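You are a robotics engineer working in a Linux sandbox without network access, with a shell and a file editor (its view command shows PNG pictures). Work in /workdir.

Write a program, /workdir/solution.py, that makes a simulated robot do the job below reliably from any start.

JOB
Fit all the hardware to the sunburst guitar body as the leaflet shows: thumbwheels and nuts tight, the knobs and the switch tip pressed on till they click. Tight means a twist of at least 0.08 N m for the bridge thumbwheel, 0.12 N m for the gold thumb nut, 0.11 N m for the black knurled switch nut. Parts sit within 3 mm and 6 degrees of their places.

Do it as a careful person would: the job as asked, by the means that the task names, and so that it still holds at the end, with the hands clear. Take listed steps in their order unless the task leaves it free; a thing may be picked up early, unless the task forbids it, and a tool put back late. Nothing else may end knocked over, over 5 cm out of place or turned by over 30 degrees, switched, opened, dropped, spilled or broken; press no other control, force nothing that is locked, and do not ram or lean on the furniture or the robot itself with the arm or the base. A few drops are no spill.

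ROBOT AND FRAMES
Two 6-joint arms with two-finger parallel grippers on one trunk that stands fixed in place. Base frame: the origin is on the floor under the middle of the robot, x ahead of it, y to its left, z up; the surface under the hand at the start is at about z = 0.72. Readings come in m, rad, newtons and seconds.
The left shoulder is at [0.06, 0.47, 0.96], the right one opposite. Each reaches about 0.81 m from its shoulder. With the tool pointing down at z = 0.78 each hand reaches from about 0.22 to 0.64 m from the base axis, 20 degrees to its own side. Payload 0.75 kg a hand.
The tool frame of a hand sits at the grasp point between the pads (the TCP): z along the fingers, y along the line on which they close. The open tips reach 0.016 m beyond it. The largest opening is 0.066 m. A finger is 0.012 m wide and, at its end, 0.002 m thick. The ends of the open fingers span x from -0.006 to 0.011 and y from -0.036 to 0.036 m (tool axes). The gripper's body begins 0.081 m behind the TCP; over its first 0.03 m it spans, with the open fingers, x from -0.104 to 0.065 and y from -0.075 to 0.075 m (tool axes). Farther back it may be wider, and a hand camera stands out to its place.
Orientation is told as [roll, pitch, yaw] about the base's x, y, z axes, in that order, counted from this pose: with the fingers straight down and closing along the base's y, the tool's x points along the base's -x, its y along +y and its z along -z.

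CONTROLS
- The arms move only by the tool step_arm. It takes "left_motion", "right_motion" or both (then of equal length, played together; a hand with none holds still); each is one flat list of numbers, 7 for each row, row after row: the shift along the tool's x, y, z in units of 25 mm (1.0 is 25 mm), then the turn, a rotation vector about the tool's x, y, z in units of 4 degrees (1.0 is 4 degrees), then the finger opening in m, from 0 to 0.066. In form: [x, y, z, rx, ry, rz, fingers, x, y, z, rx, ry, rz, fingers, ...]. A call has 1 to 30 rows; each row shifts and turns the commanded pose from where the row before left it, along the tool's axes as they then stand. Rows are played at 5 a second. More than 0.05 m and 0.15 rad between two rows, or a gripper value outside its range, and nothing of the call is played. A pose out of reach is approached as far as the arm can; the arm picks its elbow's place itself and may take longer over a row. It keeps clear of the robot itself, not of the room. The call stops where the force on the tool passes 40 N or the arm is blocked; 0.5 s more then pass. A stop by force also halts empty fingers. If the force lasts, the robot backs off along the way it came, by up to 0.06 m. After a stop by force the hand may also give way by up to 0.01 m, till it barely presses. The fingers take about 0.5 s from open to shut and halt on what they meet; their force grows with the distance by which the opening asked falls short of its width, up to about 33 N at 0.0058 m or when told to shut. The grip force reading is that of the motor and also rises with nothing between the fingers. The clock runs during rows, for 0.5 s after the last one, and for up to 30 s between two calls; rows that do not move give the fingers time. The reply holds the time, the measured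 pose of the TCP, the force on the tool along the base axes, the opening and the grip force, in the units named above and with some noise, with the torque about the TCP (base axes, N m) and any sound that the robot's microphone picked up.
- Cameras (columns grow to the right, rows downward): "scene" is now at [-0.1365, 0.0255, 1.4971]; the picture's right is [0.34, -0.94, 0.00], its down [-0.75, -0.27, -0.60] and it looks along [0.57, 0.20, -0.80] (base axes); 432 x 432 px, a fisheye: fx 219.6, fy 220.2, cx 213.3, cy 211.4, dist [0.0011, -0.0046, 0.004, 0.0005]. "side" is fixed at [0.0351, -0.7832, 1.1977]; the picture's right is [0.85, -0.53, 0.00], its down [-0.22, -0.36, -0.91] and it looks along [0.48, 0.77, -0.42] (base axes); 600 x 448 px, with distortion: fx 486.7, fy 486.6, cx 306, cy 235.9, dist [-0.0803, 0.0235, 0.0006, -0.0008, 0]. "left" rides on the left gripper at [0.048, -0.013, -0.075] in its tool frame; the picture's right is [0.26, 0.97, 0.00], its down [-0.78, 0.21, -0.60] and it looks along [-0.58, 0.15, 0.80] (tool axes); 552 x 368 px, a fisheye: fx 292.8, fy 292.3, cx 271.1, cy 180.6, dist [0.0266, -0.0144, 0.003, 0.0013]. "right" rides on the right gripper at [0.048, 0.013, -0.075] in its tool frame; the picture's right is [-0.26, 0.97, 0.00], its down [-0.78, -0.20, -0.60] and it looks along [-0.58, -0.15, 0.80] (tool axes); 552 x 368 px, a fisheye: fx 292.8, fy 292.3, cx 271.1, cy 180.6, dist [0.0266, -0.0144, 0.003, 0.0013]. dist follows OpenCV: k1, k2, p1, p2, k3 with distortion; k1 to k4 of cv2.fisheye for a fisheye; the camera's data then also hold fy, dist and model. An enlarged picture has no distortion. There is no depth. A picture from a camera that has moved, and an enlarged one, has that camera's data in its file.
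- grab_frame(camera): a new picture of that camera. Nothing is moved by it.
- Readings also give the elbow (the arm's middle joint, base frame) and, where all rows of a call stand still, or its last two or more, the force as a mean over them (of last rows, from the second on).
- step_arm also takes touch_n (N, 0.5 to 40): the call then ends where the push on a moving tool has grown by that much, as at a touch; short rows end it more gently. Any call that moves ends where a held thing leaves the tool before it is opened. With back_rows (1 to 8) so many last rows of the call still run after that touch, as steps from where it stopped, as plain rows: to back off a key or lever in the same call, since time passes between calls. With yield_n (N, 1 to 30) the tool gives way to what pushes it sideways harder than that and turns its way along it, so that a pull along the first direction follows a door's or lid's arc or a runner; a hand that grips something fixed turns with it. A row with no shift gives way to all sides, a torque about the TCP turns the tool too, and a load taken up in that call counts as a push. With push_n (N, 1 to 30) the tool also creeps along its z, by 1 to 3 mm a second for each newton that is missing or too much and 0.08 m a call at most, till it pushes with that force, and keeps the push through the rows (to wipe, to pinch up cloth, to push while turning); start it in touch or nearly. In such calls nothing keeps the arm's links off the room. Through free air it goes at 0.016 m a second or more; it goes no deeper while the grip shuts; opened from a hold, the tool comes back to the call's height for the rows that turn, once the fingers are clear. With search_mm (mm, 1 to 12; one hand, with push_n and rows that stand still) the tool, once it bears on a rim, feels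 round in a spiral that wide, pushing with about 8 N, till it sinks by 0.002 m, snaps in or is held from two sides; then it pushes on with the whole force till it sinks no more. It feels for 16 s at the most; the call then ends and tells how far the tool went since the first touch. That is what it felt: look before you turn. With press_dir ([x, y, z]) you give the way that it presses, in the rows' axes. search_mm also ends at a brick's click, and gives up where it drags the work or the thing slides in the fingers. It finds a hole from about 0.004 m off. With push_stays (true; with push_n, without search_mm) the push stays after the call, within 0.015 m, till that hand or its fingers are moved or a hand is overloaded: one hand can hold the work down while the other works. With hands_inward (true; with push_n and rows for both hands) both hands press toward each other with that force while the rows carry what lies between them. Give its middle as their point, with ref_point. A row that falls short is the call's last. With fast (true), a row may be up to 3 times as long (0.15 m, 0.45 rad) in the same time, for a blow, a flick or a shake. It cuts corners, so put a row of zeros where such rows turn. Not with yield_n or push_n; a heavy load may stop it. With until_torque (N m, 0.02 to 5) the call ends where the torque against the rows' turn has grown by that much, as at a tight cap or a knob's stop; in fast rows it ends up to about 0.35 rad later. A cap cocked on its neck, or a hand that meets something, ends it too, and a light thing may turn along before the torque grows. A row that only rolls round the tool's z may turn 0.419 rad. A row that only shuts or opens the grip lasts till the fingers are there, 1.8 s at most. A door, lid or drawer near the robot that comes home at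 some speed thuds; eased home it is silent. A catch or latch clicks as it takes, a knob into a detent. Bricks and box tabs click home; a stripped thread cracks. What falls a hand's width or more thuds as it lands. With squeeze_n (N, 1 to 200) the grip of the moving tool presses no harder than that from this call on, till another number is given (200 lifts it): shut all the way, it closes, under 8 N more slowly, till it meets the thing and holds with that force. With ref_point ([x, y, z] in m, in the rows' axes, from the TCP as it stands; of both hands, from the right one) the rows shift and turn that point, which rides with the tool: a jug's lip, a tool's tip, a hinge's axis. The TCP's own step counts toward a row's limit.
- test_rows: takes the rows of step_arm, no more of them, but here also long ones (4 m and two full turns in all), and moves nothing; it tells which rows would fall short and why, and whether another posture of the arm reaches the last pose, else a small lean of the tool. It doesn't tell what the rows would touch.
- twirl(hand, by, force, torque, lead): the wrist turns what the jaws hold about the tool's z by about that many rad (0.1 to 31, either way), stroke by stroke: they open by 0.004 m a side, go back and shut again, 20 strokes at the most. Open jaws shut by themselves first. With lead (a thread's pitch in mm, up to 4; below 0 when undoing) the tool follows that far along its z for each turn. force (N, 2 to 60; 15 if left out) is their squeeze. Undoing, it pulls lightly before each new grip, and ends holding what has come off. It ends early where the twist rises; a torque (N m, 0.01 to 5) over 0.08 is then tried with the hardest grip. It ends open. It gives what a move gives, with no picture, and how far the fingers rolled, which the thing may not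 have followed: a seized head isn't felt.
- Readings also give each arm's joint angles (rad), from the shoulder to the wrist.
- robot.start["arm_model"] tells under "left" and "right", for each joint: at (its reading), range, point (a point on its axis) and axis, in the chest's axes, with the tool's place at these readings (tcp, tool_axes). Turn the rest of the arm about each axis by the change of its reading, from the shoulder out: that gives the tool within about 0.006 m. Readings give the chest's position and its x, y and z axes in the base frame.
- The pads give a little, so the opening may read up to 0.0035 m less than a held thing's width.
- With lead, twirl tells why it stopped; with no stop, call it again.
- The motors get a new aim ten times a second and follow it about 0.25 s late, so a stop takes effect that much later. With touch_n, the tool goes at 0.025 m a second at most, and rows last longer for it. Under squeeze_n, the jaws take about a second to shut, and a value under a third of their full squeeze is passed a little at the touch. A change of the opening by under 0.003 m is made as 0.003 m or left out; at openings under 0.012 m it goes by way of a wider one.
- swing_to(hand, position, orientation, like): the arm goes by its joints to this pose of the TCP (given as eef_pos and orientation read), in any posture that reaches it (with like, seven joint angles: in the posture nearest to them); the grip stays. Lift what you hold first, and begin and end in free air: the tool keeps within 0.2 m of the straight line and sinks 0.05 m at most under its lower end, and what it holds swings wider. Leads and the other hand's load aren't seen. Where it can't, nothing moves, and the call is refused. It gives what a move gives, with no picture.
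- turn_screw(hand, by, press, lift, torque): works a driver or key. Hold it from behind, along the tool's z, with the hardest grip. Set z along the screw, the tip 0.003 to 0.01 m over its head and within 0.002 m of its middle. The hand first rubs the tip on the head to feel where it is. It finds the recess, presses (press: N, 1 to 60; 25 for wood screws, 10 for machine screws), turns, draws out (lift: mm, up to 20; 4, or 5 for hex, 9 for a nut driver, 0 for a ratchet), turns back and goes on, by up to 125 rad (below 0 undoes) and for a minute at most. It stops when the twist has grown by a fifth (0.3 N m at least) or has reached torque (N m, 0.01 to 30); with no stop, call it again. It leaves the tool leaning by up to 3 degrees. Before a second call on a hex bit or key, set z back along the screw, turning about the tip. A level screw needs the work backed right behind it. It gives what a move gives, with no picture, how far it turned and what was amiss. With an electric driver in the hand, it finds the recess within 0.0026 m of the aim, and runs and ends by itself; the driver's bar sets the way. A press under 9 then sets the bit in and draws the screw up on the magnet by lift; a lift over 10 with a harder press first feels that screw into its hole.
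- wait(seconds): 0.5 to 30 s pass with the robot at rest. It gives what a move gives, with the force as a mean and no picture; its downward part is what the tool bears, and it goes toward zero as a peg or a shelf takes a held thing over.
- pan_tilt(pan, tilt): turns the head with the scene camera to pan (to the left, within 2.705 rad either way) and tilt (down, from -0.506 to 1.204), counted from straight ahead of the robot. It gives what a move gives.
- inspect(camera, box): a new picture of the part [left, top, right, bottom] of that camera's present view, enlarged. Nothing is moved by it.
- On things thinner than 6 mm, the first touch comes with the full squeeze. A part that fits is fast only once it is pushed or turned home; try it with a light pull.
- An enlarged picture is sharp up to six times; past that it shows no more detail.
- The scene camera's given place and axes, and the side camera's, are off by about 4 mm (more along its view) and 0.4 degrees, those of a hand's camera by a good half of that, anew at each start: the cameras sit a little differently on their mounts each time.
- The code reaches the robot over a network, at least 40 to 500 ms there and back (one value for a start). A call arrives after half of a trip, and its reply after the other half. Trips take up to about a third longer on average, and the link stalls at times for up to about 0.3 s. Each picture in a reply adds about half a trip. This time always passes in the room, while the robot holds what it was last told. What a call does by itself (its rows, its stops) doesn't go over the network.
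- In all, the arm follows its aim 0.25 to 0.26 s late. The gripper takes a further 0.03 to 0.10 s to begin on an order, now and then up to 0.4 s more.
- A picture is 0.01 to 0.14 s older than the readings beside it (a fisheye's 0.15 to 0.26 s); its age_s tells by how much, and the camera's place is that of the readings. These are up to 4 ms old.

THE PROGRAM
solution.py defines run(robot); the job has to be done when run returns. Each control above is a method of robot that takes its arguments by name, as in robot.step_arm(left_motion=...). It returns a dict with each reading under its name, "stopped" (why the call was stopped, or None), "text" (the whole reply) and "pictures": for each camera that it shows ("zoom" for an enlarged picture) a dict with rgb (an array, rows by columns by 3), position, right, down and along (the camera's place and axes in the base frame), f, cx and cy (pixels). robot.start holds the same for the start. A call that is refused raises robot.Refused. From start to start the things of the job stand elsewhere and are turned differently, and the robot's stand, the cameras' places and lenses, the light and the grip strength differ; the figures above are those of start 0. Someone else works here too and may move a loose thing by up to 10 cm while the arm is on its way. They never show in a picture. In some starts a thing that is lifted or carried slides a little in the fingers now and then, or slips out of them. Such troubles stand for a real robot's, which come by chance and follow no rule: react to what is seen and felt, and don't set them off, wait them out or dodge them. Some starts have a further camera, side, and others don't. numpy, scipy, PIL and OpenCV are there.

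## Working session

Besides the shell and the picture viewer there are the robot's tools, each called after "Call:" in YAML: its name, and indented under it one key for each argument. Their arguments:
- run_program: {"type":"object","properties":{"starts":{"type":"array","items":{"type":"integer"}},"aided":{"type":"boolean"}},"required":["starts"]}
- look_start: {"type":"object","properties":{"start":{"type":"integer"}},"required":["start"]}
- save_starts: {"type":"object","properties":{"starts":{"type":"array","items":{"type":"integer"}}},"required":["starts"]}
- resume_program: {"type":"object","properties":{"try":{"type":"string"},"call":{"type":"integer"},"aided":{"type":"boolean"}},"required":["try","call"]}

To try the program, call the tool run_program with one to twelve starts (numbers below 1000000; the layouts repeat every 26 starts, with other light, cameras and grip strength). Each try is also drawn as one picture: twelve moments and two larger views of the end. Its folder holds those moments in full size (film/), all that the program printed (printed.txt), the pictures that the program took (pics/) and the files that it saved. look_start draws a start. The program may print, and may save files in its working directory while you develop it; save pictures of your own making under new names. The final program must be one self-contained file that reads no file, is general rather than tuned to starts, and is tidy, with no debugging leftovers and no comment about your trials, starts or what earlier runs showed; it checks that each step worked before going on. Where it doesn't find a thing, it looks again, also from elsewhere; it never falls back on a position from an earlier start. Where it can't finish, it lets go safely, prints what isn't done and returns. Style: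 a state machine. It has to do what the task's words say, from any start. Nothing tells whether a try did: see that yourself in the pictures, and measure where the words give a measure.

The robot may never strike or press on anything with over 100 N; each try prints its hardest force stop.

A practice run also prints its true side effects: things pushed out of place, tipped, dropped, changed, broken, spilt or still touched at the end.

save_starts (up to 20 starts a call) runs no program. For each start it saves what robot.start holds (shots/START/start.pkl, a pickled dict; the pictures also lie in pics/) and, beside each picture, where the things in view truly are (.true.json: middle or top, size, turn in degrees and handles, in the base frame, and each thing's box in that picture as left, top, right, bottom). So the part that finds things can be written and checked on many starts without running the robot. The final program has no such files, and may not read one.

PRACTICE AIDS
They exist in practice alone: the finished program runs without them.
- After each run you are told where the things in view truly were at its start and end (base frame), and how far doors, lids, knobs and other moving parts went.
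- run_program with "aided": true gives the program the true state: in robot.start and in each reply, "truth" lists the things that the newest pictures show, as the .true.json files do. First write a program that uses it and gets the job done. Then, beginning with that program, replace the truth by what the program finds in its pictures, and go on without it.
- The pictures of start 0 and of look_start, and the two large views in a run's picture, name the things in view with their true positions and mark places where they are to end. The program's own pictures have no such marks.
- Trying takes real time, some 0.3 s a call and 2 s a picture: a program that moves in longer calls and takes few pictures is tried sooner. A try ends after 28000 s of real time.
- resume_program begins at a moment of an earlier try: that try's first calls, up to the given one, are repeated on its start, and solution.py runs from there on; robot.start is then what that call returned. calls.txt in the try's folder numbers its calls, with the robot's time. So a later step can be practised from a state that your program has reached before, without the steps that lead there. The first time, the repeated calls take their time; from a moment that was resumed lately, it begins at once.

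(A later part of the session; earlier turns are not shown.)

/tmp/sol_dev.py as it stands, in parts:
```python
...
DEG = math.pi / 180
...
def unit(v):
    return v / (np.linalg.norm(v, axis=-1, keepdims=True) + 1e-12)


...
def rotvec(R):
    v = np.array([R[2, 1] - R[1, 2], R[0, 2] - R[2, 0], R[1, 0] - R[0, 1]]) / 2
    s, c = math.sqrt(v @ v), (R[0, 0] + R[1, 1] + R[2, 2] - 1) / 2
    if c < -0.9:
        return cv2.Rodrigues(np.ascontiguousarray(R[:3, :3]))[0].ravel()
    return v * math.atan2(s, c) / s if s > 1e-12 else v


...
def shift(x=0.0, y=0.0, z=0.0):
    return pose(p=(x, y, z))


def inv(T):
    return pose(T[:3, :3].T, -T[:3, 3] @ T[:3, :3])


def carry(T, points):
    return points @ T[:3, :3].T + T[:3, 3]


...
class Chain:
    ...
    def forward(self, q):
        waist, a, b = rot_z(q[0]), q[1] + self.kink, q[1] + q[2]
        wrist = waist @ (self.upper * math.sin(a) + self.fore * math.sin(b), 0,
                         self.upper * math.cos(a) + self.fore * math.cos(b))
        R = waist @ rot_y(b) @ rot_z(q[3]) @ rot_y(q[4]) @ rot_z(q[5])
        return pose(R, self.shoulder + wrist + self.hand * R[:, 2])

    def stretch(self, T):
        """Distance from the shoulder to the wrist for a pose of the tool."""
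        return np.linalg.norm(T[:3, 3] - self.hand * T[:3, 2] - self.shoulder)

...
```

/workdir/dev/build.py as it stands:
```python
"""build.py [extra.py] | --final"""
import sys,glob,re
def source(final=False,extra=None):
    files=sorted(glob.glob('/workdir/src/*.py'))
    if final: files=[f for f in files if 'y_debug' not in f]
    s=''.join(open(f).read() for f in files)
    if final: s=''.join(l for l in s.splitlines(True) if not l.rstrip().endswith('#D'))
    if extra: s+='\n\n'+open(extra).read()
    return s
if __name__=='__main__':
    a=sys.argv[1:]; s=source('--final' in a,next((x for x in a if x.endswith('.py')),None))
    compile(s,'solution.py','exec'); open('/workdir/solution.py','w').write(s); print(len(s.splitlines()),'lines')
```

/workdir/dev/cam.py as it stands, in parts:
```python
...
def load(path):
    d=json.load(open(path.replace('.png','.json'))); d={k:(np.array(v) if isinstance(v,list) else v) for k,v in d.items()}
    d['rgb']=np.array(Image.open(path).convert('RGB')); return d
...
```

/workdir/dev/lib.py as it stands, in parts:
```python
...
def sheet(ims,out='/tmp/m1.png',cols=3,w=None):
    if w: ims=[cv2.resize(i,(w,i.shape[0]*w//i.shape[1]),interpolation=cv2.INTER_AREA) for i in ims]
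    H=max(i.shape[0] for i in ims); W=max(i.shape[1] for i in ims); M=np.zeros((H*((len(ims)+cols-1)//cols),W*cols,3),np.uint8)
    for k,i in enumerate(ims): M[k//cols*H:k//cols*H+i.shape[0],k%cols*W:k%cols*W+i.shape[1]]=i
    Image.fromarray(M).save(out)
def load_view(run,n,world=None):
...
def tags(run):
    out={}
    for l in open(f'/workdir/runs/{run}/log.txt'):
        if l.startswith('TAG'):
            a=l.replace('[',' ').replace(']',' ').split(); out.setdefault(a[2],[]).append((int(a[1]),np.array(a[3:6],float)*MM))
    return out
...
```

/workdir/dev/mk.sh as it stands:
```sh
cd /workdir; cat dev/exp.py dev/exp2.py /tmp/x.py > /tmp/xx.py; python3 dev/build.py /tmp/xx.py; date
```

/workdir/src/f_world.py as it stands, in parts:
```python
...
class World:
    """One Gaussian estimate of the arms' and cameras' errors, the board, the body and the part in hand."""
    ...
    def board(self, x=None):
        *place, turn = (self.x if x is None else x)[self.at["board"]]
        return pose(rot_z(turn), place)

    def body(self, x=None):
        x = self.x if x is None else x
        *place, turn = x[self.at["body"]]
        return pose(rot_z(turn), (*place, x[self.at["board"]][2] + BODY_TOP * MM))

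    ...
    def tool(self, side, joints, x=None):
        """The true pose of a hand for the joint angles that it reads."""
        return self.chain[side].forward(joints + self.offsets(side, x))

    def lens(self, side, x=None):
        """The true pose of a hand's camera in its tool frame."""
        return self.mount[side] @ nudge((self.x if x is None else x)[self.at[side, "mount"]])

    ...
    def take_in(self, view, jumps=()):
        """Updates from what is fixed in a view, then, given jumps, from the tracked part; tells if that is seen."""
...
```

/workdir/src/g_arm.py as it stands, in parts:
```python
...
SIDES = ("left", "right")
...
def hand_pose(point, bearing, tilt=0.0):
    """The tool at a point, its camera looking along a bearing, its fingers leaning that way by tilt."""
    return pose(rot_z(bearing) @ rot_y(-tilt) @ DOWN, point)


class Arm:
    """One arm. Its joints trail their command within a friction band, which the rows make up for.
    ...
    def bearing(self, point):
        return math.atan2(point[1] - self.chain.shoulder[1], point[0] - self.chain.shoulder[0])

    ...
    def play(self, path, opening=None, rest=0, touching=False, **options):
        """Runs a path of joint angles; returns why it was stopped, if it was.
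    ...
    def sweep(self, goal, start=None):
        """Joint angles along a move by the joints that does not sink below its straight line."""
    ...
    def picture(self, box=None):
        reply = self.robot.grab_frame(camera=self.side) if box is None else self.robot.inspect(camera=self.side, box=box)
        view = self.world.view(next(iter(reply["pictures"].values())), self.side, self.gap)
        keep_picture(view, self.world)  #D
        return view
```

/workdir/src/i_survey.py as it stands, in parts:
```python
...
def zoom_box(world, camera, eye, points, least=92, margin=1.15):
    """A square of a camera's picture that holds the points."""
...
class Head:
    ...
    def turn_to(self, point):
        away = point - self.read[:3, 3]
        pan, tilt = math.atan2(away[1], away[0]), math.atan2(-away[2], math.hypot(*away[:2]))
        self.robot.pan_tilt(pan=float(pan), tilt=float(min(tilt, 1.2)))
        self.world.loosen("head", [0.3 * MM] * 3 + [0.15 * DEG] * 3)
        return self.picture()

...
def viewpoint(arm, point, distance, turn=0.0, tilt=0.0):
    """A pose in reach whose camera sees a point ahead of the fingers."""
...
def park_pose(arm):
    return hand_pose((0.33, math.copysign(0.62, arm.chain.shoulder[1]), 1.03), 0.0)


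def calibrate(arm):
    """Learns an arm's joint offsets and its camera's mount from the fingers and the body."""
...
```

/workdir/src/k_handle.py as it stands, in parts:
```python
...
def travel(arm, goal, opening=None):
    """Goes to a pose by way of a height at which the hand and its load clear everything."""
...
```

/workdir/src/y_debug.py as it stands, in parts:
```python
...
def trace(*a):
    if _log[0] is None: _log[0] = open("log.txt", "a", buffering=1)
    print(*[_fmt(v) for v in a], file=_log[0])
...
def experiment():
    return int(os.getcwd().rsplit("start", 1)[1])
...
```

```bash
cd /workdir; cat > /tmp/x.py <<'E'
def viewpoint2(arm, point, distance, turn=0.0):
    best=None
    for tilt in (-17,-5,8,20,32):
        for b in range(-90,91,30):
            T = hand_pose(point, arm.bearing(point) + b*DEG, tilt*DEG)
            T[:3, 3] -= T[:3, :3] @ (arm.world.mount[arm.side][:3, 3] + distance * unit(np.array([-0.36, 0, 1])))
            if arm.chain.stretch(T)>.575 or arm.chain.stretch(T)<.3 or T[0,3]-.2*T[0,2]<.24 or T[0,3]<.24: continue
            c=((tilt+17)/20)**2+((b-turn)/90)**2
            if best is None or c<best[0]: best=c,T
    return best[1] if best else viewpoint(arm,point,distance,0,35*DEG)
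def run(robot):
    n=experiment()
    world=World(robot.start); arms={s:Arm(robot,world,s) for s in SIDES}; head=Head(robot,world)
    for a in arms.values(): a.play(a.sweep(park_pose(a)))
    world.take_in(head.turn_to(world.body()[:3,3]))
    c=world.board()[:3,3]; world.take_in(head.picture(c+np.array([(i*.2,j*.25,0) for i in (-1,1) for j in (-1,1)])))
    for s,own in (('left',1),('right',-1)):
        a=arms[s]; calibrate(a)
        for x in (.11,-.02,-.15):
            p=carry(world.board(),np.array([x,own*.36,0]))
            a.play(a.sweep(viewpoint2(a,p,.34)),rest=1)
            world.take_in(a.picture())
            v=a.picture(zoom_box(world,s,a.tool()@world.lens(s),[p],220)); trace('TAG',v.number,'tile',p*1e3); world.take_in(v)
        if n in (2,7) :
            a.play(a.sweep(hand_pose((.42,own*.35,.9),0)),rest=1); rng=np.random.default_rng(n+own); out=[]
            for k in range(120):
                y=own*rng.uniform(.1,.6); z=rng.choice([.735,.75,.78,.85]); b=rng.uniform(-math.pi,math.pi)*.85; t=rng.choice([0,0,15,30,-15,-30])*DEG; gap=float(rng.choice([.02,.05]))
                A=hand_pose((.38,y,z),b,t); B=shift(-.28)@A; cmd=a.chain.forward(a.aim+a.lag); rows=[]
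                for P in (A,B):
                    st=inv(cmd)@P; cmd=P; rows+=[*(st[:3,3]/.025),*(rotvec(st)/(4*DEG)),gap]
                try: r=robot.test_rows(**{s+'_motion':[float(q) for q in rows]})['text']
                except robot.Refused as e: r='REFUSED '+str(e)
                out.append((s,y,z,b,t,gap,r))
            pickle.dump(out,open(s+'.pkl','wb'))
        travel(a,park_pose(a))
    for own in (1,-1):
        p=carry(world.board(),np.array([-.03,own*.36,0])); world.take_in(head.turn_to(p))
        v=head.picture(p+np.array([(i*.19,j*.13,0) for i in (-1,1) for j in (-1,1)])); trace('TAG',v.number,'head',p*1e3); world.take_in(v)
E
sh dev/mk.sh
```

```text
1677 lines
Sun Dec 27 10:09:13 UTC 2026
```

Call:
run_program:
  starts: [0,1,2,3,4,6,7,8,9,10,12,13]
  aided: true

```text
start 0: the program ran to its end; ended at 103 s after 57 calls; force stops 0; side effects: none; picture: runs/017_start0/film.png
truly, at the start (base frame, m): cream twin-coil pickup middle [0.59, 0.335, 0.742], turned -90.0 degrees; pickup ring middle [0.583, 0.433, 0.733], turned 25.0 degrees; black twin-coil pickup middle [0.47, 0.321, 0.742], turned -117.0 degrees; pickup ring middle [0.475, 0.418, 0.733], turned -90.0 degrees; narrow copper coil middle [0.335, 0.315, 0.742], turned -53.0 degrees; white coil cover middle [0.357, 0.393, 0.736], turned 47.0 degrees; six-saddle bridge middle [0.489, -0.319, 0.736], turned -84.0 degrees; gold tailpiece middle [0.614, -0.333, 0.735], turned -78.0 degrees; cream switch washer middle [0.385, -0.255, 0.738], turned -90.0 degrees; barrel jack middle [0.433, -0.388, 0.743], turned 87.0 degrees; bridge thumbwheel middle [0.352, -0.321, 0.732], turned 8.0 degrees; gold thumb nut middle [0.289, -0.257, 0.726], turned 31.0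 degrees; bridge thumbwheel middle [0.476, -0.245, 0.732], turned -173.0 degrees; gold thumb nut middle [0.499, -0.397, 0.735], turned -109.0 degrees; amber speed knob middle [0.334, -0.271, 0.736], turned 22.0 degrees; amber speed knob middle [0.29, -0.365, 0.732], turned 153.0 degrees
truly, at the end (base frame, m): cream twin-coil pickup middle [0.59, 0.335, 0.742], turned -90.0 degrees; pickup ring middle [0.583, 0.433, 0.733], turned 25.0 degrees; black twin-coil pickup middle [0.47, 0.321, 0.742], turned -117.0 degrees; pickup ring middle [0.475, 0.418, 0.733], turned -90.0 degrees; narrow copper coil middle [0.335, 0.315, 0.742], turned -53.0 degrees; white coil cover middle [0.357, 0.393, 0.736], turned 47.0 degrees; six-saddle bridge middle [0.489, -0.319, 0.736], turned -84.0 degrees; gold tailpiece middle [0.614, -0.333, 0.735], turned -78.0 degrees; cream switch washer middle [0.385, -0.255, 0.738], turned -90.0 degrees; barrel jack middle [0.433, -0.388, 0.743], turned 87.0 degrees; bridge thumbwheel middle [0.352, -0.321, 0.732], turned 8.0 degrees; gold thumb nut middle [0.289, -0.257, 0.726], turned 31.0 degrees; bridge thumbwheel middle [0.476, -0.245, 0.732], turned -173.0 degrees; gold thumb nut middle [0.499, -0.397, 0.735], turned -109.0 degrees; amber speed knob middle [0.334, -0.271, 0.736], turned 22.0 degrees; amber speed knob middle [0.29, -0.365, 0.732], turned 153.0 degrees

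start 1: the program ran to its end; ended at 102 s after 57 calls; force stops 0; side effects: none; picture: runs/017_start1/film.png
truly, at the start (base frame, m): cream twin-coil pickup middle [0.334, 0.363, 0.742], turned 132.0 degrees; pickup ring middle [0.59, 0.468, 0.733], turned -90.0 degrees; black twin-coil pickup middle [0.475, 0.385, 0.742], turned -90.0 degrees; pickup ring middle [0.384, 0.478, 0.733], turned 179.0 degrees; narrow copper coil middle [0.413, 0.379, 0.742], turned -171.0 degrees; white coil cover middle [0.308, 0.476, 0.736], turned -150.0 degrees; six-saddle bridge middle [0.618, -0.245, 0.736], turned 26.0 degrees; gold tailpiece middle [0.57, -0.315, 0.735], turned -90.0 degrees; cream switch washer middle [0.385, -0.205, 0.738], turned -90.0 degrees; barrel jack middle [0.385, -0.349, 0.743], turned -90.0 degrees; bridge thumbwheel middle [0.546, -0.205, 0.732], turned 104.0 degrees; gold thumb nut middle [0.41, -0.303, 0.735], turned -7.0 degrees; bridge thumbwheel middle [0.422, -0.219, 0.732], turned 31.0 degrees; gold thumb nut middle [0.59, -0.369, 0.735], turned 125.0 degrees; amber speed knob middle [0.476, -0.285, 0.736], turned -155.0 degrees; amber speed knob middle [0.291, -0.269, 0.733], turned 90.0 degrees
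truly, at the end (base frame, m): cream twin-coil pickup middle [0.334, 0.363, 0.742], turned 132.0 degrees; pickup ring middle [0.59, 0.468, 0.733], turned -90.0 degrees; black twin-coil pickup middle [0.475, 0.385, 0.742], turned -90.0 degrees; pickup ring middle [0.384, 0.478, 0.733], turned 179.0 degrees; narrow copper coil middle [0.413, 0.379, 0.742], turned -171.0 degrees; white coil cover middle [0.308, 0.476, 0.736], turned -150.0 degrees; six-saddle bridge middle [0.618, -0.245, 0.736], turned 26.0 degrees; gold tailpiece middle [0.57, -0.315, 0.735], turned -90.0 degrees; cream switch washer middle [0.385, -0.205, 0.738], turned -90.0 degrees; barrel jack middle [0.385, -0.349, 0.743], turned -90.0 degrees; bridge thumbwheel middle [0.546, -0.205, 0.732], turned 104.0 degrees; gold thumb nut middle [0.41, -0.303, 0.735], turned -7.0 degrees; bridge thumbwheel middle [0.422, -0.219, 0.732], turned 31.0 degrees; gold thumb nut middle [0.59, -0.369, 0.735], turned 125.0 degrees; amber speed knob middle [0.476, -0.285, 0.736], turned -155.0 degrees; amber speed knob middle [0.291, -0.269, 0.733], turned 90.0 degrees

start 2: the program ran to its end; ended at 214 s after 299 calls; force stops 0; side effects: none; picture: runs/017_start2/film.png
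truly, at the start (base frame, m): cream twin-coil pickup middle [0.394, 0.211, 0.742], turned -151.0 degrees; pickup ring middle [0.54, 0.318, 0.733], turned -90.0 degrees; black twin-coil pickup middle [0.27, 0.254, 0.742], turned 105.0 degrees; pickup ring middle [0.425, 0.318, 0.733], turned -90.0 degrees; narrow copper coil middle [0.333, 0.256, 0.742], turned -2.0 degrees; white coil cover middle [0.544, 0.225, 0.736], turned 113.0 degrees; six-saddle bridge middle [0.52, -0.39, 0.736], turned -90.0 degrees; gold tailpiece middle [0.52, -0.465, 0.735], turned -90.0 degrees; cream switch washer middle [0.335, -0.355, 0.738], turned -90.0 degrees; barrel jack middle [0.519, -0.528, 0.743], turned -131.0 degrees; bridge thumbwheel middle [0.445, -0.355, 0.732], turned 134.0 degrees; gold thumb nut middle [0.492, -0.422, 0.735], turned -46.0 degrees; bridge thumbwheel middle [0.297, -0.416, 0.732], turned 76.0 degrees; gold thumb nut middle [0.474, -0.513, 0.735], turned -119.0 degrees; amber speed knob middle [0.336, -0.405, 0.736], turned -10.0 degrees; amber speed knob middle [0.23, -0.4, 0.727], turned -11.0 degrees
truly, at the end (base frame, m): cream twin-coil pickup middle [0.394, 0.211, 0.742], turned -151.0 degrees; pickup ring middle [0.54, 0.318, 0.733], turned -90.0 degrees; black twin-coil pickup middle [0.27, 0.254, 0.742], turned 105.0 degrees; pickup ring middle [0.425, 0.318, 0.733], turned -90.0 degrees; narrow copper coil middle [0.333, 0.256, 0.742], turned -2.0 degrees; white coil cover middle [0.544, 0.225, 0.736], turned 113.0 degrees; six-saddle bridge middle [0.52, -0.39, 0.736], turned -90.0 degrees; gold tailpiece middle [0.52, -0.465, 0.735], turned -90.0 degrees; cream switch washer middle [0.335, -0.355, 0.738], turned -90.0 degrees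; barrel jack middle [0.519, -0.528, 0.743], turned -131.0 degrees; bridge thumbwheel middle [0.445, -0.355, 0.732], turned 134.0 degrees; gold thumb nut middle [0.492, -0.422, 0.735], turned -46.0 degrees; bridge thumbwheel middle [0.297, -0.416, 0.732], turned 76.0 degrees; gold thumb nut middle [0.474, -0.513, 0.735], turned -119.0 degrees; amber speed knob middle [0.336, -0.405, 0.736], turned -10.0 degrees; amber speed knob middle [0.23, -0.4, 0.727], turned -11.0 degrees

start 3: the program ran to its end; ended at 106 s after 57 calls; force stops 0; side effects: none; picture: runs/017_start3/film.png
truly, at the start (base frame, m): cream twin-coil pickup middle [0.429, 0.526, 0.742], turned 88.0 degrees; pickup ring middle [0.607, 0.512, 0.733], turned -177.0 degrees; black twin-coil pickup middle [0.505, 0.419, 0.742], turned 50.0 degrees; pickup ring middle [0.525, 0.518, 0.733], turned -90.0 degrees; narrow copper coil middle [0.404, 0.393, 0.742], turned 82.0 degrees; white coil cover middle [0.356, 0.493, 0.736], turned -19.0 degrees; six-saddle bridge middle [0.62, -0.19, 0.736], turned -90.0 degrees; gold tailpiece middle [0.634, -0.271, 0.735], turned -81.0 degrees; cream switch washer middle [0.435, -0.155, 0.738], turned -90.0 degrees; barrel jack middle [0.468, -0.28, 0.743], turned -170.0 degrees; bridge thumbwheel middle [0.611, -0.151, 0.732], turned 114.0 degrees; gold thumb nut middle [0.464, -0.243, 0.735], turned -177.0 degrees; bridge thumbwheel middle [0.585, -0.224, 0.732], turned -160.0 degrees; gold thumb nut middle [0.358, -0.305, 0.735], turned -137.0 degrees; amber speed knob middle [0.385, -0.155, 0.736], turned -90.0 degrees; amber speed knob middle [0.539, -0.174, 0.736], turned -133.0 degrees
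truly, at the end (base frame, m): cream twin-coil pickup middle [0.429, 0.526, 0.742], turned 88.0 degrees; pickup ring middle [0.607, 0.512, 0.733], turned -177.0 degrees; black twin-coil pickup middle [0.505, 0.419, 0.742], turned 50.0 degrees; pickup ring middle [0.525, 0.518, 0.733], turned -90.0 degrees; narrow copper coil middle [0.404, 0.393, 0.742], turned 82.0 degrees; white coil cover middle [0.356, 0.493, 0.736], turned -19.0 degrees; six-saddle bridge middle [0.62, -0.19, 0.736], turned -90.0 degrees; gold tailpiece middle [0.634, -0.271, 0.735], turned -81.0 degrees; cream switch washer middle [0.435, -0.155, 0.738], turned -90.0 degrees; barrel jack middle [0.468, -0.28, 0.743], turned -170.0 degrees; bridge thumbwheel middle [0.611, -0.151, 0.732], turned 114.0 degrees; gold thumb nut middle [0.464, -0.243, 0.735], turned -177.0 degrees; bridge thumbwheel middle [0.585, -0.224, 0.732], turned -160.0 degrees; gold thumb nut middle [0.358, -0.305, 0.735], turned -137.0 degrees; amber speed knob middle [0.385, -0.155, 0.736], turned -90.0 degrees; amber speed knob middle [0.539, -0.174, 0.736], turned -133.0 degrees

start 4: the program ran to its end; ended at 97 s after 57 calls; force stops 0; side effects: none; picture: runs/017_start4/film.png
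truly, at the start (base frame, m): cream twin-coil pickup middle [0.687, 0.208, 0.742], turned 76.0 degrees; pickup ring middle [0.69, 0.318, 0.733], turned -90.0 degrees; black twin-coil pickup middle [0.534, 0.24, 0.742], turned 4.0 degrees; pickup ring middle [0.575, 0.318, 0.733], turned -90.0 degrees; narrow copper coil middle [0.461, 0.211, 0.742], turned 92.0 degrees; white coil cover middle [0.445, 0.334, 0.736], turned -113.0 degrees; six-saddle bridge middle [0.623, -0.367, 0.736], turned -94.0 degrees; gold tailpiece middle [0.67, -0.465, 0.735], turned -90.0 degrees; cream switch washer middle [0.485, -0.355, 0.738], turned -90.0 degrees; barrel jack middle [0.664, -0.521, 0.743], turned 175.0 degrees; bridge thumbwheel middle [0.638, -0.429, 0.732], turned -29.0 degrees; gold thumb nut middle [0.452, -0.415, 0.735], turned 13.0 degrees; bridge thumbwheel middle [0.696, -0.363, 0.732], turned -122.0 degrees; gold thumb nut middle [0.578, -0.493, 0.735], turned -92.0 degrees; amber speed knob middle [0.392, -0.354, 0.732], turned 68.0 degrees; amber speed knob middle [0.457, -0.456, 0.736], turned -29.0 degrees
truly, at the end (base frame, m): cream twin-coil pickup middle [0.687, 0.208, 0.742], turned 76.0 degrees; pickup ring middle [0.69, 0.318, 0.733], turned -90.0 degrees; black twin-coil pickup middle [0.534, 0.24, 0.742], turned 4.0 degrees; pickup ring middle [0.575, 0.318, 0.733], turned -90.0 degrees; narrow copper coil middle [0.461, 0.211, 0.742], turned 92.0 degrees; white coil cover middle [0.445, 0.334, 0.736], turned -113.0 degrees; six-saddle bridge middle [0.623, -0.367, 0.736], turned -94.0 degrees; gold tailpiece middle [0.67, -0.465, 0.735], turned -90.0 degrees; cream switch washer middle [0.485, -0.355, 0.738], turned -90.0 degrees;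 barrel jack middle [0.664, -0.521, 0.743], turned 175.0 degrees; bridge thumbwheel middle [0.638, -0.429, 0.732], turned -29.0 degrees; gold thumb nut middle [0.452, -0.415, 0.735], turned 13.0 degrees; bridge thumbwheel middle [0.696, -0.363, 0.732], turned -122.0 degrees; gold thumb nut middle [0.578, -0.493, 0.735], turned -92.0 degrees; amber speed knob middle [0.392, -0.354, 0.732], turned 68.0 degrees; amber speed knob middle [0.457, -0.456, 0.736], turned -29.0 degrees

start 6: the program ran to its end; ended at 94 s after 57 calls; force stops 0; side effects: none; picture: runs/017_start6/film.png
truly, at the start (base frame, m): cream twin-coil pickup middle [0.618, 0.382, 0.742], turned -69.0 degrees; pickup ring middle [0.572, 0.46, 0.733], turned 79.0 degrees; black twin-coil pickup middle [0.525, 0.385, 0.742], turned -90.0 degrees; pickup ring middle [0.458, 0.48, 0.733], turned -11.0 degrees; narrow copper coil middle [0.366, 0.366, 0.742], turned -106.0 degrees; white coil cover middle [0.389, 0.45, 0.736], turned 8.0 degrees; six-saddle bridge middle [0.62, -0.24, 0.736], turned -90.0 degrees; gold tailpiece middle [0.638, -0.321, 0.735], turned -30.0 degrees; cream switch washer middle [0.435, -0.205, 0.738], turned -90.0 degrees; barrel jack middle [0.548, -0.344, 0.743], turned -79.0 degrees; bridge thumbwheel middle [0.466, -0.249, 0.732], turned 171.0 degrees; gold thumb nut middle [0.341, -0.224, 0.726], turned 48.0 degrees; bridge thumbwheel middle [0.492, -0.286, 0.732], turned -177.0 degrees; gold thumb nut middle [0.503, -0.357, 0.735], turned 35.0 degrees; amber speed knob middle [0.582, -0.199, 0.736], turned -174.0 degrees; amber speed knob middle [0.402, -0.264, 0.736], turned -57.0 degrees
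truly, at the end (base frame, m): cream twin-coil pickup middle [0.618, 0.382, 0.742], turned -69.0 degrees; pickup ring middle [0.572, 0.46, 0.733], turned 79.0 degrees; black twin-coil pickup middle [0.525, 0.385, 0.742], turned -90.0 degrees; pickup ring middle [0.458, 0.48, 0.733], turned -11.0 degrees; narrow copper coil middle [0.366, 0.366, 0.742], turned -106.0 degrees; white coil cover middle [0.389, 0.45, 0.736], turned 8.0 degrees; six-saddle bridge middle [0.62, -0.24, 0.736], turned -90.0 degrees; gold tailpiece middle [0.638, -0.321, 0.735], turned -30.0 degrees; cream switch washer middle [0.435, -0.205, 0.738], turned -90.0 degrees; barrel jack middle [0.548, -0.344, 0.743], turned -79.0 degrees; bridge thumbwheel middle [0.466, -0.249, 0.732], turned 171.0 degrees; gold thumb nut middle [0.341, -0.224, 0.726], turned 48.0 degrees; bridge thumbwheel middle [0.492, -0.286, 0.732], turned -177.0 degrees; gold thumb nut middle [0.503, -0.357, 0.735], turned 35.0 degrees; amber speed knob middle [0.582, -0.199, 0.736], turned -174.0 degrees; amber speed knob middle [0.402, -0.264, 0.736], turned -57.0 degrees

start 7: the program ran to its end; ended at 118 s after 299 calls; force stops 0; side effects: none; picture: runs/017_start7/film.png
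truly, at the start (base frame, m): cream twin-coil pickup middle [0.54, 0.285, 0.742], turned -90.0 degrees; pickup ring middle [0.54, 0.368, 0.733], turned -90.0 degrees; black twin-coil pickup middle [0.425, 0.285, 0.742], turned -90.0 degrees; pickup ring middle [0.416, 0.386, 0.733], turned 152.0 degrees; narrow copper coil middle [0.337, 0.285, 0.742], turned -120.0 degrees; white coil cover middle [0.255, 0.295, 0.736], turned -35.0 degrees; six-saddle bridge middle [0.434, -0.415, 0.736], turned -12.0 degrees; gold tailpiece middle [0.52, -0.415, 0.735], turned -90.0 degrees; cream switch washer middle [0.335, -0.305, 0.738], turned -90.0 degrees; barrel jack middle [0.525, -0.459, 0.743], turned -81.0 degrees; bridge thumbwheel middle [0.24, -0.296, 0.723], turned 127.0 degrees; gold thumb nut middle [0.241, -0.393, 0.726], turned -74.0 degrees; bridge thumbwheel middle [0.539, -0.35, 0.732], turned -10.0 degrees; gold thumb nut middle [0.479, -0.462, 0.735], turned 166.0 degrees; amber speed knob middle [0.285, -0.305, 0.736], turned -90.0 degrees; amber speed knob middle [0.285, -0.401, 0.736], turned -90.0 degrees
truly, at the end (base frame, m): cream twin-coil pickup middle [0.54, 0.285, 0.742], turned -90.0 degrees; pickup ring middle [0.54, 0.368, 0.733], turned -90.0 degrees; black twin-coil pickup middle [0.425, 0.285, 0.742], turned -90.0 degrees; pickup ring middle [0.416, 0.386, 0.733], turned 152.0 degrees; narrow copper coil middle [0.337, 0.285, 0.742], turned -120.0 degrees; white coil cover middle [0.255, 0.295, 0.736], turned -35.0 degrees; six-saddle bridge middle [0.434, -0.415, 0.736], turned -12.0 degrees; gold tailpiece middle [0.52, -0.415, 0.735], turned -90.0 degrees; cream switch washer middle [0.335, -0.305, 0.738], turned -90.0 degrees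; barrel jack middle [0.525, -0.459, 0.743], turned -81.0 degrees; bridge thumbwheel middle [0.24, -0.296, 0.723], turned 127.0 degrees; gold thumb nut middle [0.241, -0.393, 0.726], turned -74.0 degrees; bridge thumbwheel middle [0.539, -0.35, 0.732], turned -10.0 degrees; gold thumb nut middle [0.479, -0.462, 0.735], turned 166.0 degrees; amber speed knob middle [0.285, -0.305, 0.736], turned -90.0 degrees; amber speed knob middle [0.285, -0.401, 0.736], turned -90.0 degrees

start 8: the program ran to its end; ended at 100 s after 57 calls; force stops 0; side effects: none; picture: runs/017_start8/film.png
truly, at the start (base frame, m): cream twin-coil pickup middle [0.64, 0.285, 0.742], turned -90.0 degrees; pickup ring middle [0.64, 0.368, 0.733], turned -90.0 degrees; black twin-coil pickup middle [0.433, 0.238, 0.742], turned -89.0 degrees; pickup ring middle [0.504, 0.373, 0.733], turned -19.0 degrees; narrow copper coil middle [0.401, 0.305, 0.742], turned 119.0 degrees; white coil cover middle [0.514, 0.259, 0.736], turned -39.0 degrees; six-saddle bridge middle [0.62, -0.34, 0.736], turned -90.0 degrees; gold tailpiece middle [0.659, -0.413, 0.735], turned -14.0 degrees; cream switch washer middle [0.435, -0.305, 0.738], turned -90.0 degrees; barrel jack middle [0.608, -0.453, 0.743], turned -173.0 degrees; bridge thumbwheel middle [0.332, -0.398, 0.723], turned 138.0 degrees; gold thumb nut middle [0.553, -0.295, 0.735], turned -90.0 degrees; bridge thumbwheel middle [0.497, -0.395, 0.732], turned -113.0 degrees; gold thumb nut middle [0.426, -0.475, 0.735], turned -128.0 degrees; amber speed knob middle [0.34, -0.301, 0.732], turned 109.0 degrees; amber speed knob middle [0.427, -0.419, 0.736], turned 51.0 degrees
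truly, at the end (base frame, m): cream twin-coil pickup middle [0.64, 0.285, 0.742], turned -90.0 degrees; pickup ring middle [0.64, 0.368, 0.733], turned -90.0 degrees; black twin-coil pickup middle [0.433, 0.238, 0.742], turned -89.0 degrees; pickup ring middle [0.504, 0.373, 0.733], turned -19.0 degrees; narrow copper coil middle [0.401, 0.305, 0.742], turned 119.0 degrees; white coil cover middle [0.514, 0.259, 0.736], turned -39.0 degrees; six-saddle bridge middle [0.62, -0.34, 0.736], turned -90.0 degrees; gold tailpiece middle [0.659, -0.413, 0.735], turned -14.0 degrees; cream switch washer middle [0.435, -0.305, 0.738], turned -90.0 degrees; barrel jack middle [0.608, -0.453, 0.743], turned -173.0 degrees; bridge thumbwheel middle [0.332, -0.398, 0.723], turned 138.0 degrees; gold thumb nut middle [0.553, -0.295, 0.735], turned -90.0 degrees; bridge thumbwheel middle [0.497, -0.395, 0.732], turned -113.0 degrees; gold thumb nut middle [0.426, -0.475, 0.735], turned -128.0 degrees; amber speed knob middle [0.34, -0.301, 0.732], turned 109.0 degrees; amber speed knob middle [0.427, -0.419, 0.736], turned 51.0 degrees

start 9: the program ran to its end; ended at 95 s after 57 calls; force stops 0; side effects: none; picture: runs/017_start9/film.png
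truly, at the start (base frame, m): cream twin-coil pickup middle [0.677, 0.264, 0.742], turned 146.0 degrees; pickup ring middle [0.69, 0.368, 0.733], turned -90.0 degrees; black twin-coil pickup middle [0.521, 0.263, 0.742], turned 156.0 degrees; pickup ring middle [0.534, 0.385, 0.733], turned 60.0 degrees; narrow copper coil middle [0.432, 0.252, 0.742], turned 95.0 degrees; white coil cover middle [0.419, 0.368, 0.736], turned -179.0 degrees; six-saddle bridge middle [0.67, -0.34, 0.736], turned -90.0 degrees; gold tailpiece middle [0.699, -0.397, 0.735], turned 126.0 degrees; cream switch washer middle [0.485, -0.305, 0.738], turned -90.0 degrees; barrel jack middle [0.585, -0.448, 0.743], turned -70.0 degrees; bridge thumbwheel middle [0.715, -0.298, 0.732], turned -97.0 degrees; gold thumb nut middle [0.424, -0.319, 0.735], turned -9.0 degrees; bridge thumbwheel middle [0.636, -0.3, 0.732], turned 24.0 degrees; gold thumb nut middle [0.665, -0.479, 0.735], turned -18.0 degrees; amber speed knob middle [0.496, -0.373, 0.736], turned 70.0 degrees; amber speed knob middle [0.439, -0.375, 0.736], turned 162.0 degrees
truly, at the end (base frame, m): cream twin-coil pickup middle [0.677, 0.264, 0.742], turned 146.0 degrees; pickup ring middle [0.69, 0.368, 0.733], turned -90.0 degrees; black twin-coil pickup middle [0.521, 0.263, 0.742], turned 156.0 degrees; pickup ring middle [0.534, 0.385, 0.733], turned 60.0 degrees; narrow copper coil middle [0.432, 0.252, 0.742], turned 95.0 degrees; white coil cover middle [0.419, 0.368, 0.736], turned -179.0 degrees; six-saddle bridge middle [0.67, -0.34, 0.736], turned -90.0 degrees; gold tailpiece middle [0.699, -0.397, 0.735], turned 126.0 degrees; cream switch washer middle [0.485, -0.305, 0.738], turned -90.0 degrees;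 barrel jack middle [0.585, -0.448, 0.743], turned -70.0 degrees; bridge thumbwheel middle [0.715, -0.298, 0.732], turned -97.0 degrees; gold thumb nut middle [0.424, -0.319, 0.735], turned -9.0 degrees; bridge thumbwheel middle [0.636, -0.3, 0.732], turned 24.0 degrees; gold thumb nut middle [0.665, -0.479, 0.735], turned -18.0 degrees; amber speed knob middle [0.496, -0.373, 0.736], turned 70.0 degrees; amber speed knob middle [0.439, -0.375, 0.736], turned 162.0 degrees

start 10: the program ran to its end; ended at 103 s after 57 calls; force stops 0; side effects: none; picture: runs/017_start10/film.png
truly, at the start (base frame, m): cream twin-coil pickup middle [0.516, 0.392, 0.742], turned -92.0 degrees; pickup ring middle [0.54, 0.468, 0.733], turned -90.0 degrees; black twin-coil pickup middle [0.398, 0.362, 0.742], turned -81.0 degrees; pickup ring middle [0.403, 0.47, 0.733], turned 166.0 degrees; narrow copper coil middle [0.323, 0.407, 0.742], turned 174.0 degrees; white coil cover middle [0.267, 0.379, 0.736], turned 42.0 degrees; six-saddle bridge middle [0.483, -0.262, 0.736], turned -113.0 degrees; gold tailpiece middle [0.52, -0.315, 0.735], turned -90.0 degrees; cream switch washer middle [0.335, -0.205, 0.738], turned -90.0 degrees; barrel jack middle [0.337, -0.366, 0.743], turned -168.0 degrees; bridge thumbwheel middle [0.409, -0.251, 0.732], turned 101.0 degrees; gold thumb nut middle [0.238, -0.265, 0.726], turned -126.0 degrees; bridge thumbwheel middle [0.447, -0.208, 0.732], turned -12.0 degrees; gold thumb nut middle [0.299, -0.333, 0.735], turned -28.0 degrees; amber speed knob middle [0.285, -0.205, 0.736], turned -90.0 degrees; amber speed knob middle [0.229, -0.199, 0.732], turned -88.0 degrees
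truly, at the end (base frame, m): cream twin-coil pickup middle [0.516, 0.392, 0.742], turned -92.0 degrees; pickup ring middle [0.54, 0.468, 0.733], turned -90.0 degrees; black twin-coil pickup middle [0.398, 0.362, 0.742], turned -81.0 degrees; pickup ring middle [0.403, 0.47, 0.733], turned 166.0 degrees; narrow copper coil middle [0.323, 0.407, 0.742], turned 174.0 degrees; white coil cover middle [0.267, 0.379, 0.736], turned 42.0 degrees; six-saddle bridge middle [0.483, -0.262, 0.736], turned -113.0 degrees; gold tailpiece middle [0.52, -0.315, 0.735], turned -90.0 degrees; cream switch washer middle [0.335, -0.205, 0.738], turned -90.0 degrees; barrel jack middle [0.337, -0.366, 0.743], turned -168.0 degrees; bridge thumbwheel middle [0.409, -0.251, 0.732], turned 101.0 degrees; gold thumb nut middle [0.238, -0.265, 0.726], turned -126.0 degrees; bridge thumbwheel middle [0.447, -0.208, 0.732], turned -12.0 degrees; gold thumb nut middle [0.299, -0.333, 0.735], turned -28.0 degrees; amber speed knob middle [0.285, -0.205, 0.736], turned -90.0 degrees; amber speed knob middle [0.229, -0.199, 0.732], turned -88.0 degrees

start 12: the program ran to its end; ended at 103 s after 57 calls; force stops 0; side effects: none; picture: runs/017_start12/film.png
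truly, at the start (base frame, m): cream twin-coil pickup middle [0.613, 0.291, 0.742], turned -149.0 degrees; pickup ring middle [0.64, 0.368, 0.733], turned -90.0 degrees; black twin-coil pickup middle [0.478, 0.264, 0.742], turned 166.0 degrees; pickup ring middle [0.471, 0.363, 0.733], turned 64.0 degrees; narrow copper coil middle [0.369, 0.275, 0.742], turned 14.0 degrees; white coil cover middle [0.38, 0.37, 0.736], turned 8.0 degrees; six-saddle bridge middle [0.659, -0.318, 0.736], turned 74.0 degrees; gold tailpiece middle [0.658, -0.38, 0.735], turned 115.0 degrees; cream switch washer middle [0.435, -0.305, 0.738], turned -90.0 degrees; barrel jack middle [0.539, -0.495, 0.729], turned -163.0 degrees; bridge thumbwheel middle [0.399, -0.355, 0.732], turned -16.0 degrees; gold thumb nut middle [0.462, -0.421, 0.735], turned 99.0 degrees; bridge thumbwheel middle [0.339, -0.333, 0.723], turned 38.0 degrees; gold thumb nut middle [0.621, -0.448, 0.735], turned -64.0 degrees; amber speed knob middle [0.385, -0.305, 0.736], turned -90.0 degrees; amber speed knob middle [0.332, -0.421, 0.727], turned 14.0 degrees
truly, at the end (base frame, m): cream twin-coil pickup middle [0.613, 0.291, 0.742], turned -149.0 degrees; pickup ring middle [0.64, 0.368, 0.733], turned -90.0 degrees; black twin-coil pickup middle [0.478, 0.264, 0.742], turned 166.0 degrees; pickup ring middle [0.471, 0.363, 0.733], turned 64.0 degrees; narrow copper coil middle [0.369, 0.275, 0.742], turned 14.0 degrees; white coil cover middle [0.38, 0.37, 0.736], turned 8.0 degrees; six-saddle bridge middle [0.659, -0.318, 0.736], turned 74.0 degrees; gold tailpiece middle [0.658, -0.38, 0.735], turned 115.0 degrees; cream switch washer middle [0.435, -0.305, 0.738], turned -90.0 degrees; barrel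 jack middle [0.539, -0.495, 0.729], turned -163.0 degrees; bridge thumbwheel middle [0.399, -0.355, 0.732], turned -16.0 degrees; gold thumb nut middle [0.462, -0.421, 0.735], turned 99.0 degrees; bridge thumbwheel middle [0.339, -0.333, 0.723], turned 38.0 degrees; gold thumb nut middle [0.621, -0.448, 0.735], turned -64.0 degrees; amber speed knob middle [0.385, -0.305, 0.736], turned -90.0 degrees; amber speed knob middle [0.332, -0.421, 0.727], turned 14.0 degrees

start 13: the program ran to its end; ended at 98 s after 57 calls; force stops 0; side effects: none; picture: runs/017_start13/film.png
truly, at the start (base frame, m): cream twin-coil pickup middle [0.563, 0.253, 0.742], turned -126.0 degrees; pickup ring middle [0.59, 0.368, 0.733], turned -90.0 degrees; black twin-coil pickup middle [0.452, 0.296, 0.742], turned 75.0 degrees; pickup ring middle [0.475, 0.368, 0.733], turned -90.0 degrees; narrow copper coil middle [0.323, 0.283, 0.742], turned 69.0 degrees; white coil cover middle [0.336, 0.386, 0.736], turned 43.0 degrees; six-saddle bridge middle [0.592, -0.327, 0.736], turned -88.0 degrees; gold tailpiece middle [0.57, -0.415, 0.735], turned -90.0 degrees; cream switch washer middle [0.385, -0.305, 0.738], turned -90.0 degrees; barrel jack middle [0.419, -0.494, 0.729], turned 167.0 degrees; bridge thumbwheel middle [0.373, -0.342, 0.732], turned 161.0 degrees; gold thumb nut middle [0.599, -0.362, 0.735], turned 103.0 degrees; bridge thumbwheel middle [0.287, -0.385, 0.723], turned -81.0 degrees; gold thumb nut middle [0.474, -0.445, 0.735], turned -42.0 degrees; amber speed knob middle [0.528, -0.37, 0.736], turned 87.0 degrees; amber speed knob middle [0.335, -0.401, 0.736], turned -90.0 degrees
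truly, at the end (base frame, m): cream twin-coil pickup middle [0.563, 0.253, 0.742], turned -126.0 degrees; pickup ring middle [0.59, 0.368, 0.733], turned -90.0 degrees; black twin-coil pickup middle [0.452, 0.296, 0.742], turned 75.0 degrees; pickup ring middle [0.475, 0.368, 0.733], turned -90.0 degrees; narrow copper coil middle [0.323, 0.283, 0.742], turned 69.0 degrees; white coil cover middle [0.336, 0.386, 0.736], turned 43.0 degrees; six-saddle bridge middle [0.592, -0.327, 0.736], turned -88.0 degrees; gold tailpiece middle [0.57, -0.415, 0.735], turned -90.0 degrees; cream switch washer middle [0.385, -0.305, 0.738], turned -90.0 degrees; barrel jack middle [0.419, -0.494, 0.729], turned 167.0 degrees; bridge thumbwheel middle [0.373, -0.342, 0.732], turned 161.0 degrees; gold thumb nut middle [0.599, -0.362, 0.735], turned 103.0 degrees; bridge thumbwheel middle [0.287, -0.385, 0.723], turned -81.0 degrees; gold thumb nut middle [0.474, -0.445, 0.735], turned -42.0 degrees; amber speed knob middle [0.528, -0.37, 0.736], turned 87.0 degrees; amber speed knob middle [0.335, -0.401, 0.736], turned -90.0 degrees
```

```bash
cd /workdir; python3 - <<'E'
import os,glob,re
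t0=None
for d in sorted(glob.glob('runs/017_*'),key=lambda d:int(d.split('start')[1])):
    fs=sorted(glob.glob(d+'/v/*.pkl')); t=[os.path.getmtime(f) for f in fs]; t0=t0 or t[0]
    print(d,len(fs),int(t[0]-t0),int(t[-1]-t0), [int(b-a) for a,b in zip(t,t[1:])])
E
grep -h "offsets" runs/017_*/log.txt | cut -c1-200 | head -8; grep -c "update" runs/017_*/log.txt | tr '\n' ' '; grep -h "out of reach\|stopped" runs/017_*/log.txt | cut -c1-250 | head
```

```text
runs/017_start0 30 0 293 [2, 16, 4, 10, 15, 12, 23, 14, 3, 8, 4, 10, 4, 22, 5, 11, 14, 9, 20, 15, 4, 8, 5, 9, 4, 15, 3, 8, 3]
runs/017_start1 30 153 422 [4, 15, 5, 10, 13, 10, 23, 17, 3, 8, 3, 9, 4, 21, 3, 8, 12, 10, 19, 12, 3, 7, 3, 8, 2, 14, 2, 6, 2]
runs/017_start2 30 70 644 [4, 13, 5, 13, 16, 11, 22, 16, 5, 8, 4, 9, 3, 175, 5, 9, 12, 11, 20, 15, 2, 7, 3, 7, 3, 152, 2, 6, 2]
runs/017_start3 30 83 365 [2, 14, 5, 12, 12, 9, 22, 15, 4, 7, 4, 9, 4, 21, 5, 12, 17, 11, 22, 12, 3, 5, 3, 7, 3, 17, 2, 6, 3]
runs/017_start4 30 152 414 [3, 16, 5, 12, 12, 9, 19, 17, 4, 8, 4, 8, 4, 27, 3, 9, 10, 9, 20, 14, 3, 6, 3, 5, 3, 10, 2, 4, 2]
runs/017_start6 30 1 283 [2, 14, 4, 8, 16, 12, 23, 13, 3, 10, 5, 8, 3, 20, 3, 11, 13, 12, 19, 13, 3, 8, 3, 12, 3, 14, 2, 7, 3]
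runs/017_start7 30 157 559 [2, 16, 3, 11, 12, 9, 21, 16, 3, 7, 3, 7, 4, 104, 2, 8, 11, 7, 19, 10, 2, 7, 2, 7, 2, 84, 1, 6, 1]
runs/017_start8 30 -8 282 [2, 14, 3, 11, 13, 12, 26, 12, 4, 8, 5, 11, 4, 20, 4, 11, 14, 11, 19, 13, 3, 7, 4, 12, 4, 16, 2, 6, 3]
runs/017_start9 30 142 401 [2, 15, 4, 9, 17, 10, 19, 14, 2, 9, 4, 7, 4, 25, 3, 11, 11, 8, 19, 12, 2, 6, 3, 7, 3, 12, 2, 4, 2]
runs/017_start10 30 0 302 [2, 14, 3, 11, 16, 11, 23, 11, 5, 11, 5, 10, 4, 24, 4, 12, 15, 10, 21, 12, 4, 10, 4, 11, 4, 18, 3, 8, 2]
runs/017_start12 30 80 361 [3, 15, 4, 12, 15, 10, 22, 14, 4, 8, 3, 9, 3, 22, 4, 13, 14, 12, 23, 12, 2, 5, 2, 8, 2, 14, 2, 6, 2]
runs/017_start13 30 76 352 [3, 14, 5, 12, 15, 9, 20, 15, 4, 8, 4, 9, 4, 20, 3, 9, 16, 11, 23, 15, 2, 5, 3, 7, 2, 13, 2, 6, 2]
left offsets [-0.  -0.2  0.2 -0.7 -0.5  2.7] mount [ 50.  -13.8 -75.1] [-0.9 -2.7 -1.7 -3.6  1.  -3. ] board [475.5  18.  728.7  -1.9] body [475.5  23.8  -3.3]
right offsets [-0.3 -0.1  0.1  0.8 -0.7  1.6] mount [ 49.   12.9 -77.3] [ 0.   0.2 -3.4 -2.  -1.2 -3.2] board [477.8  19.5 728.3   0.8] body [478.1  25.6   0.3]
left offsets [ 0.  -0.   0.3  0.   0.3 -0.2] mount [ 46.9 -13.  -70.6] [ 0.1 -2.3  4.2 -4.7  3.  -4. ] board [473.2  68.9 728.1  -1.8] body [473.2  74.8  -3.1]
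right offsets [ 1.7  0.4 -0.7 -3.1 -2.1 -1.6] mount [ 51.   12.2 -73.9] [-1.4 -2.5 -1.  -0.9  1.3  0.6] board [477.9  74.2 727.8   9.9] body [478.1  80.1   9.5]
left offsets [ 0.9  0.  -0.  -1.8  1.   2.3] mount [ 47.7 -12.9 -75.2] [ 0.3  0.4 -0.1 -2.4  3.4 -2.9] board [423.4  68.7 728.4   2.5] body [423.5  74.7   1.1]
right offsets [ 0.7  0.5 -0.7 -2.3  1.6 -1.2] mount [ 47.1  10.7 -75.5] [-1.4  1.7  0.4 -4.3 -2.1  1.8] board [421.6  68.2 727.8  -0.4] body [421.9  74.4  -1.1]
left offsets [-0.2 -0.6  0.5 -0.7 -0.   5.8] mount [ 45.7 -13.  -73.4] [-1.2  0.9  3.  -1.4 -0.5 -0.1] board [520.3 -32.9 730.9  -5.4] body [520.4 -26.9  -6.7]
right offsets [-0.4  0.4 -0.5 -0.5  2.8 -1.9] mount [ 46.3  10.7 -71.8] [-2.2 -0.5  2.8 -4.3 -0.3  1.8] board [521.5 -34.4 728.4  -8.4] body [521.8 -28.4  -8.3]
runs/017_start0/log.txt:32 runs/017_start1/log.txt:30 runs/017_start10/log.txt:30 runs/017_start12/log.txt:31 runs/017_start13/log.txt:30 runs/017_start2/log.txt:30 runs/017_start3/log.txt:31 runs/017_start4/log.txt:33 runs/017_start6/log.txt:32 runs/017_start7/log.txt:32 runs/017_start8/log.txt:31 runs/017_start9/log.txt:31 
```

```bash
cd /workdir; cat > /tmp/k.py <<'E'
exec(open('/workdir/dev/lib.py').read())
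import re,collections
D=[r for f in glob.glob('runs/017_*/*.pkl') for r in pickle.load(open(f,'rb'))]
print(collections.Counter(re.sub(r'[-\d.]+','#',r[-1])[:260] for r in D).most_common(8))
E
python3 /tmp/k.py
cat > /tmp/t.py <<'E'
exec(open('/workdir/dev/lib.py').read())
ims=[]
for run in ('017_start0','017_start10','017_start12'):
    T=tags(run)
    for n,p in T['tile'][3:]+T['tile'][2:3]:
        v,w=load_view(run,n); ims.append(v.rgb)
sheet(ims,cols=4,w=440)
E
python3 /tmp/t.py
```

```text
[("left hand would fall short: row # (row #: the arm would meet the robot's body; short by # m and # rad; no clear posture reaches the last pose from here)", 224), ("right hand would fall short: row # (row #: the arm would meet the robot's body; short by # m and # rad; no clear posture reaches the last pose from here)", 211), ('right hand would fall short: row # (row #: joint # at its end (# is at the shoulder); short by # m and # rad; no clear posture reaches the last pose from here)', 8), ("right hand would fall short: row # (row #: the arm would meet the robot's body; short by # m and # rad; no clear posture reaches the last pose from here; it does with the tool turned by [#, #, #] rad about the base axes)", 8), ('left hand would fall short: row #, # (row #: joint # at its end (# is at the shoulder); short by # m and # rad; no clear posture reaches the last pose from here)', 5), ('left hand would fall short: row # (row #: joint # at its end (# is at the shoulder); short by # m and # rad; no clear posture reaches the last pose from here)', 5), ('every row is in reach', 4), ('right hand would fall short: row #, # (row #: joint # at its end (# is at the shoulder); short by # m and # rad; no clear posture reaches the last pose from here)', 4)]
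```

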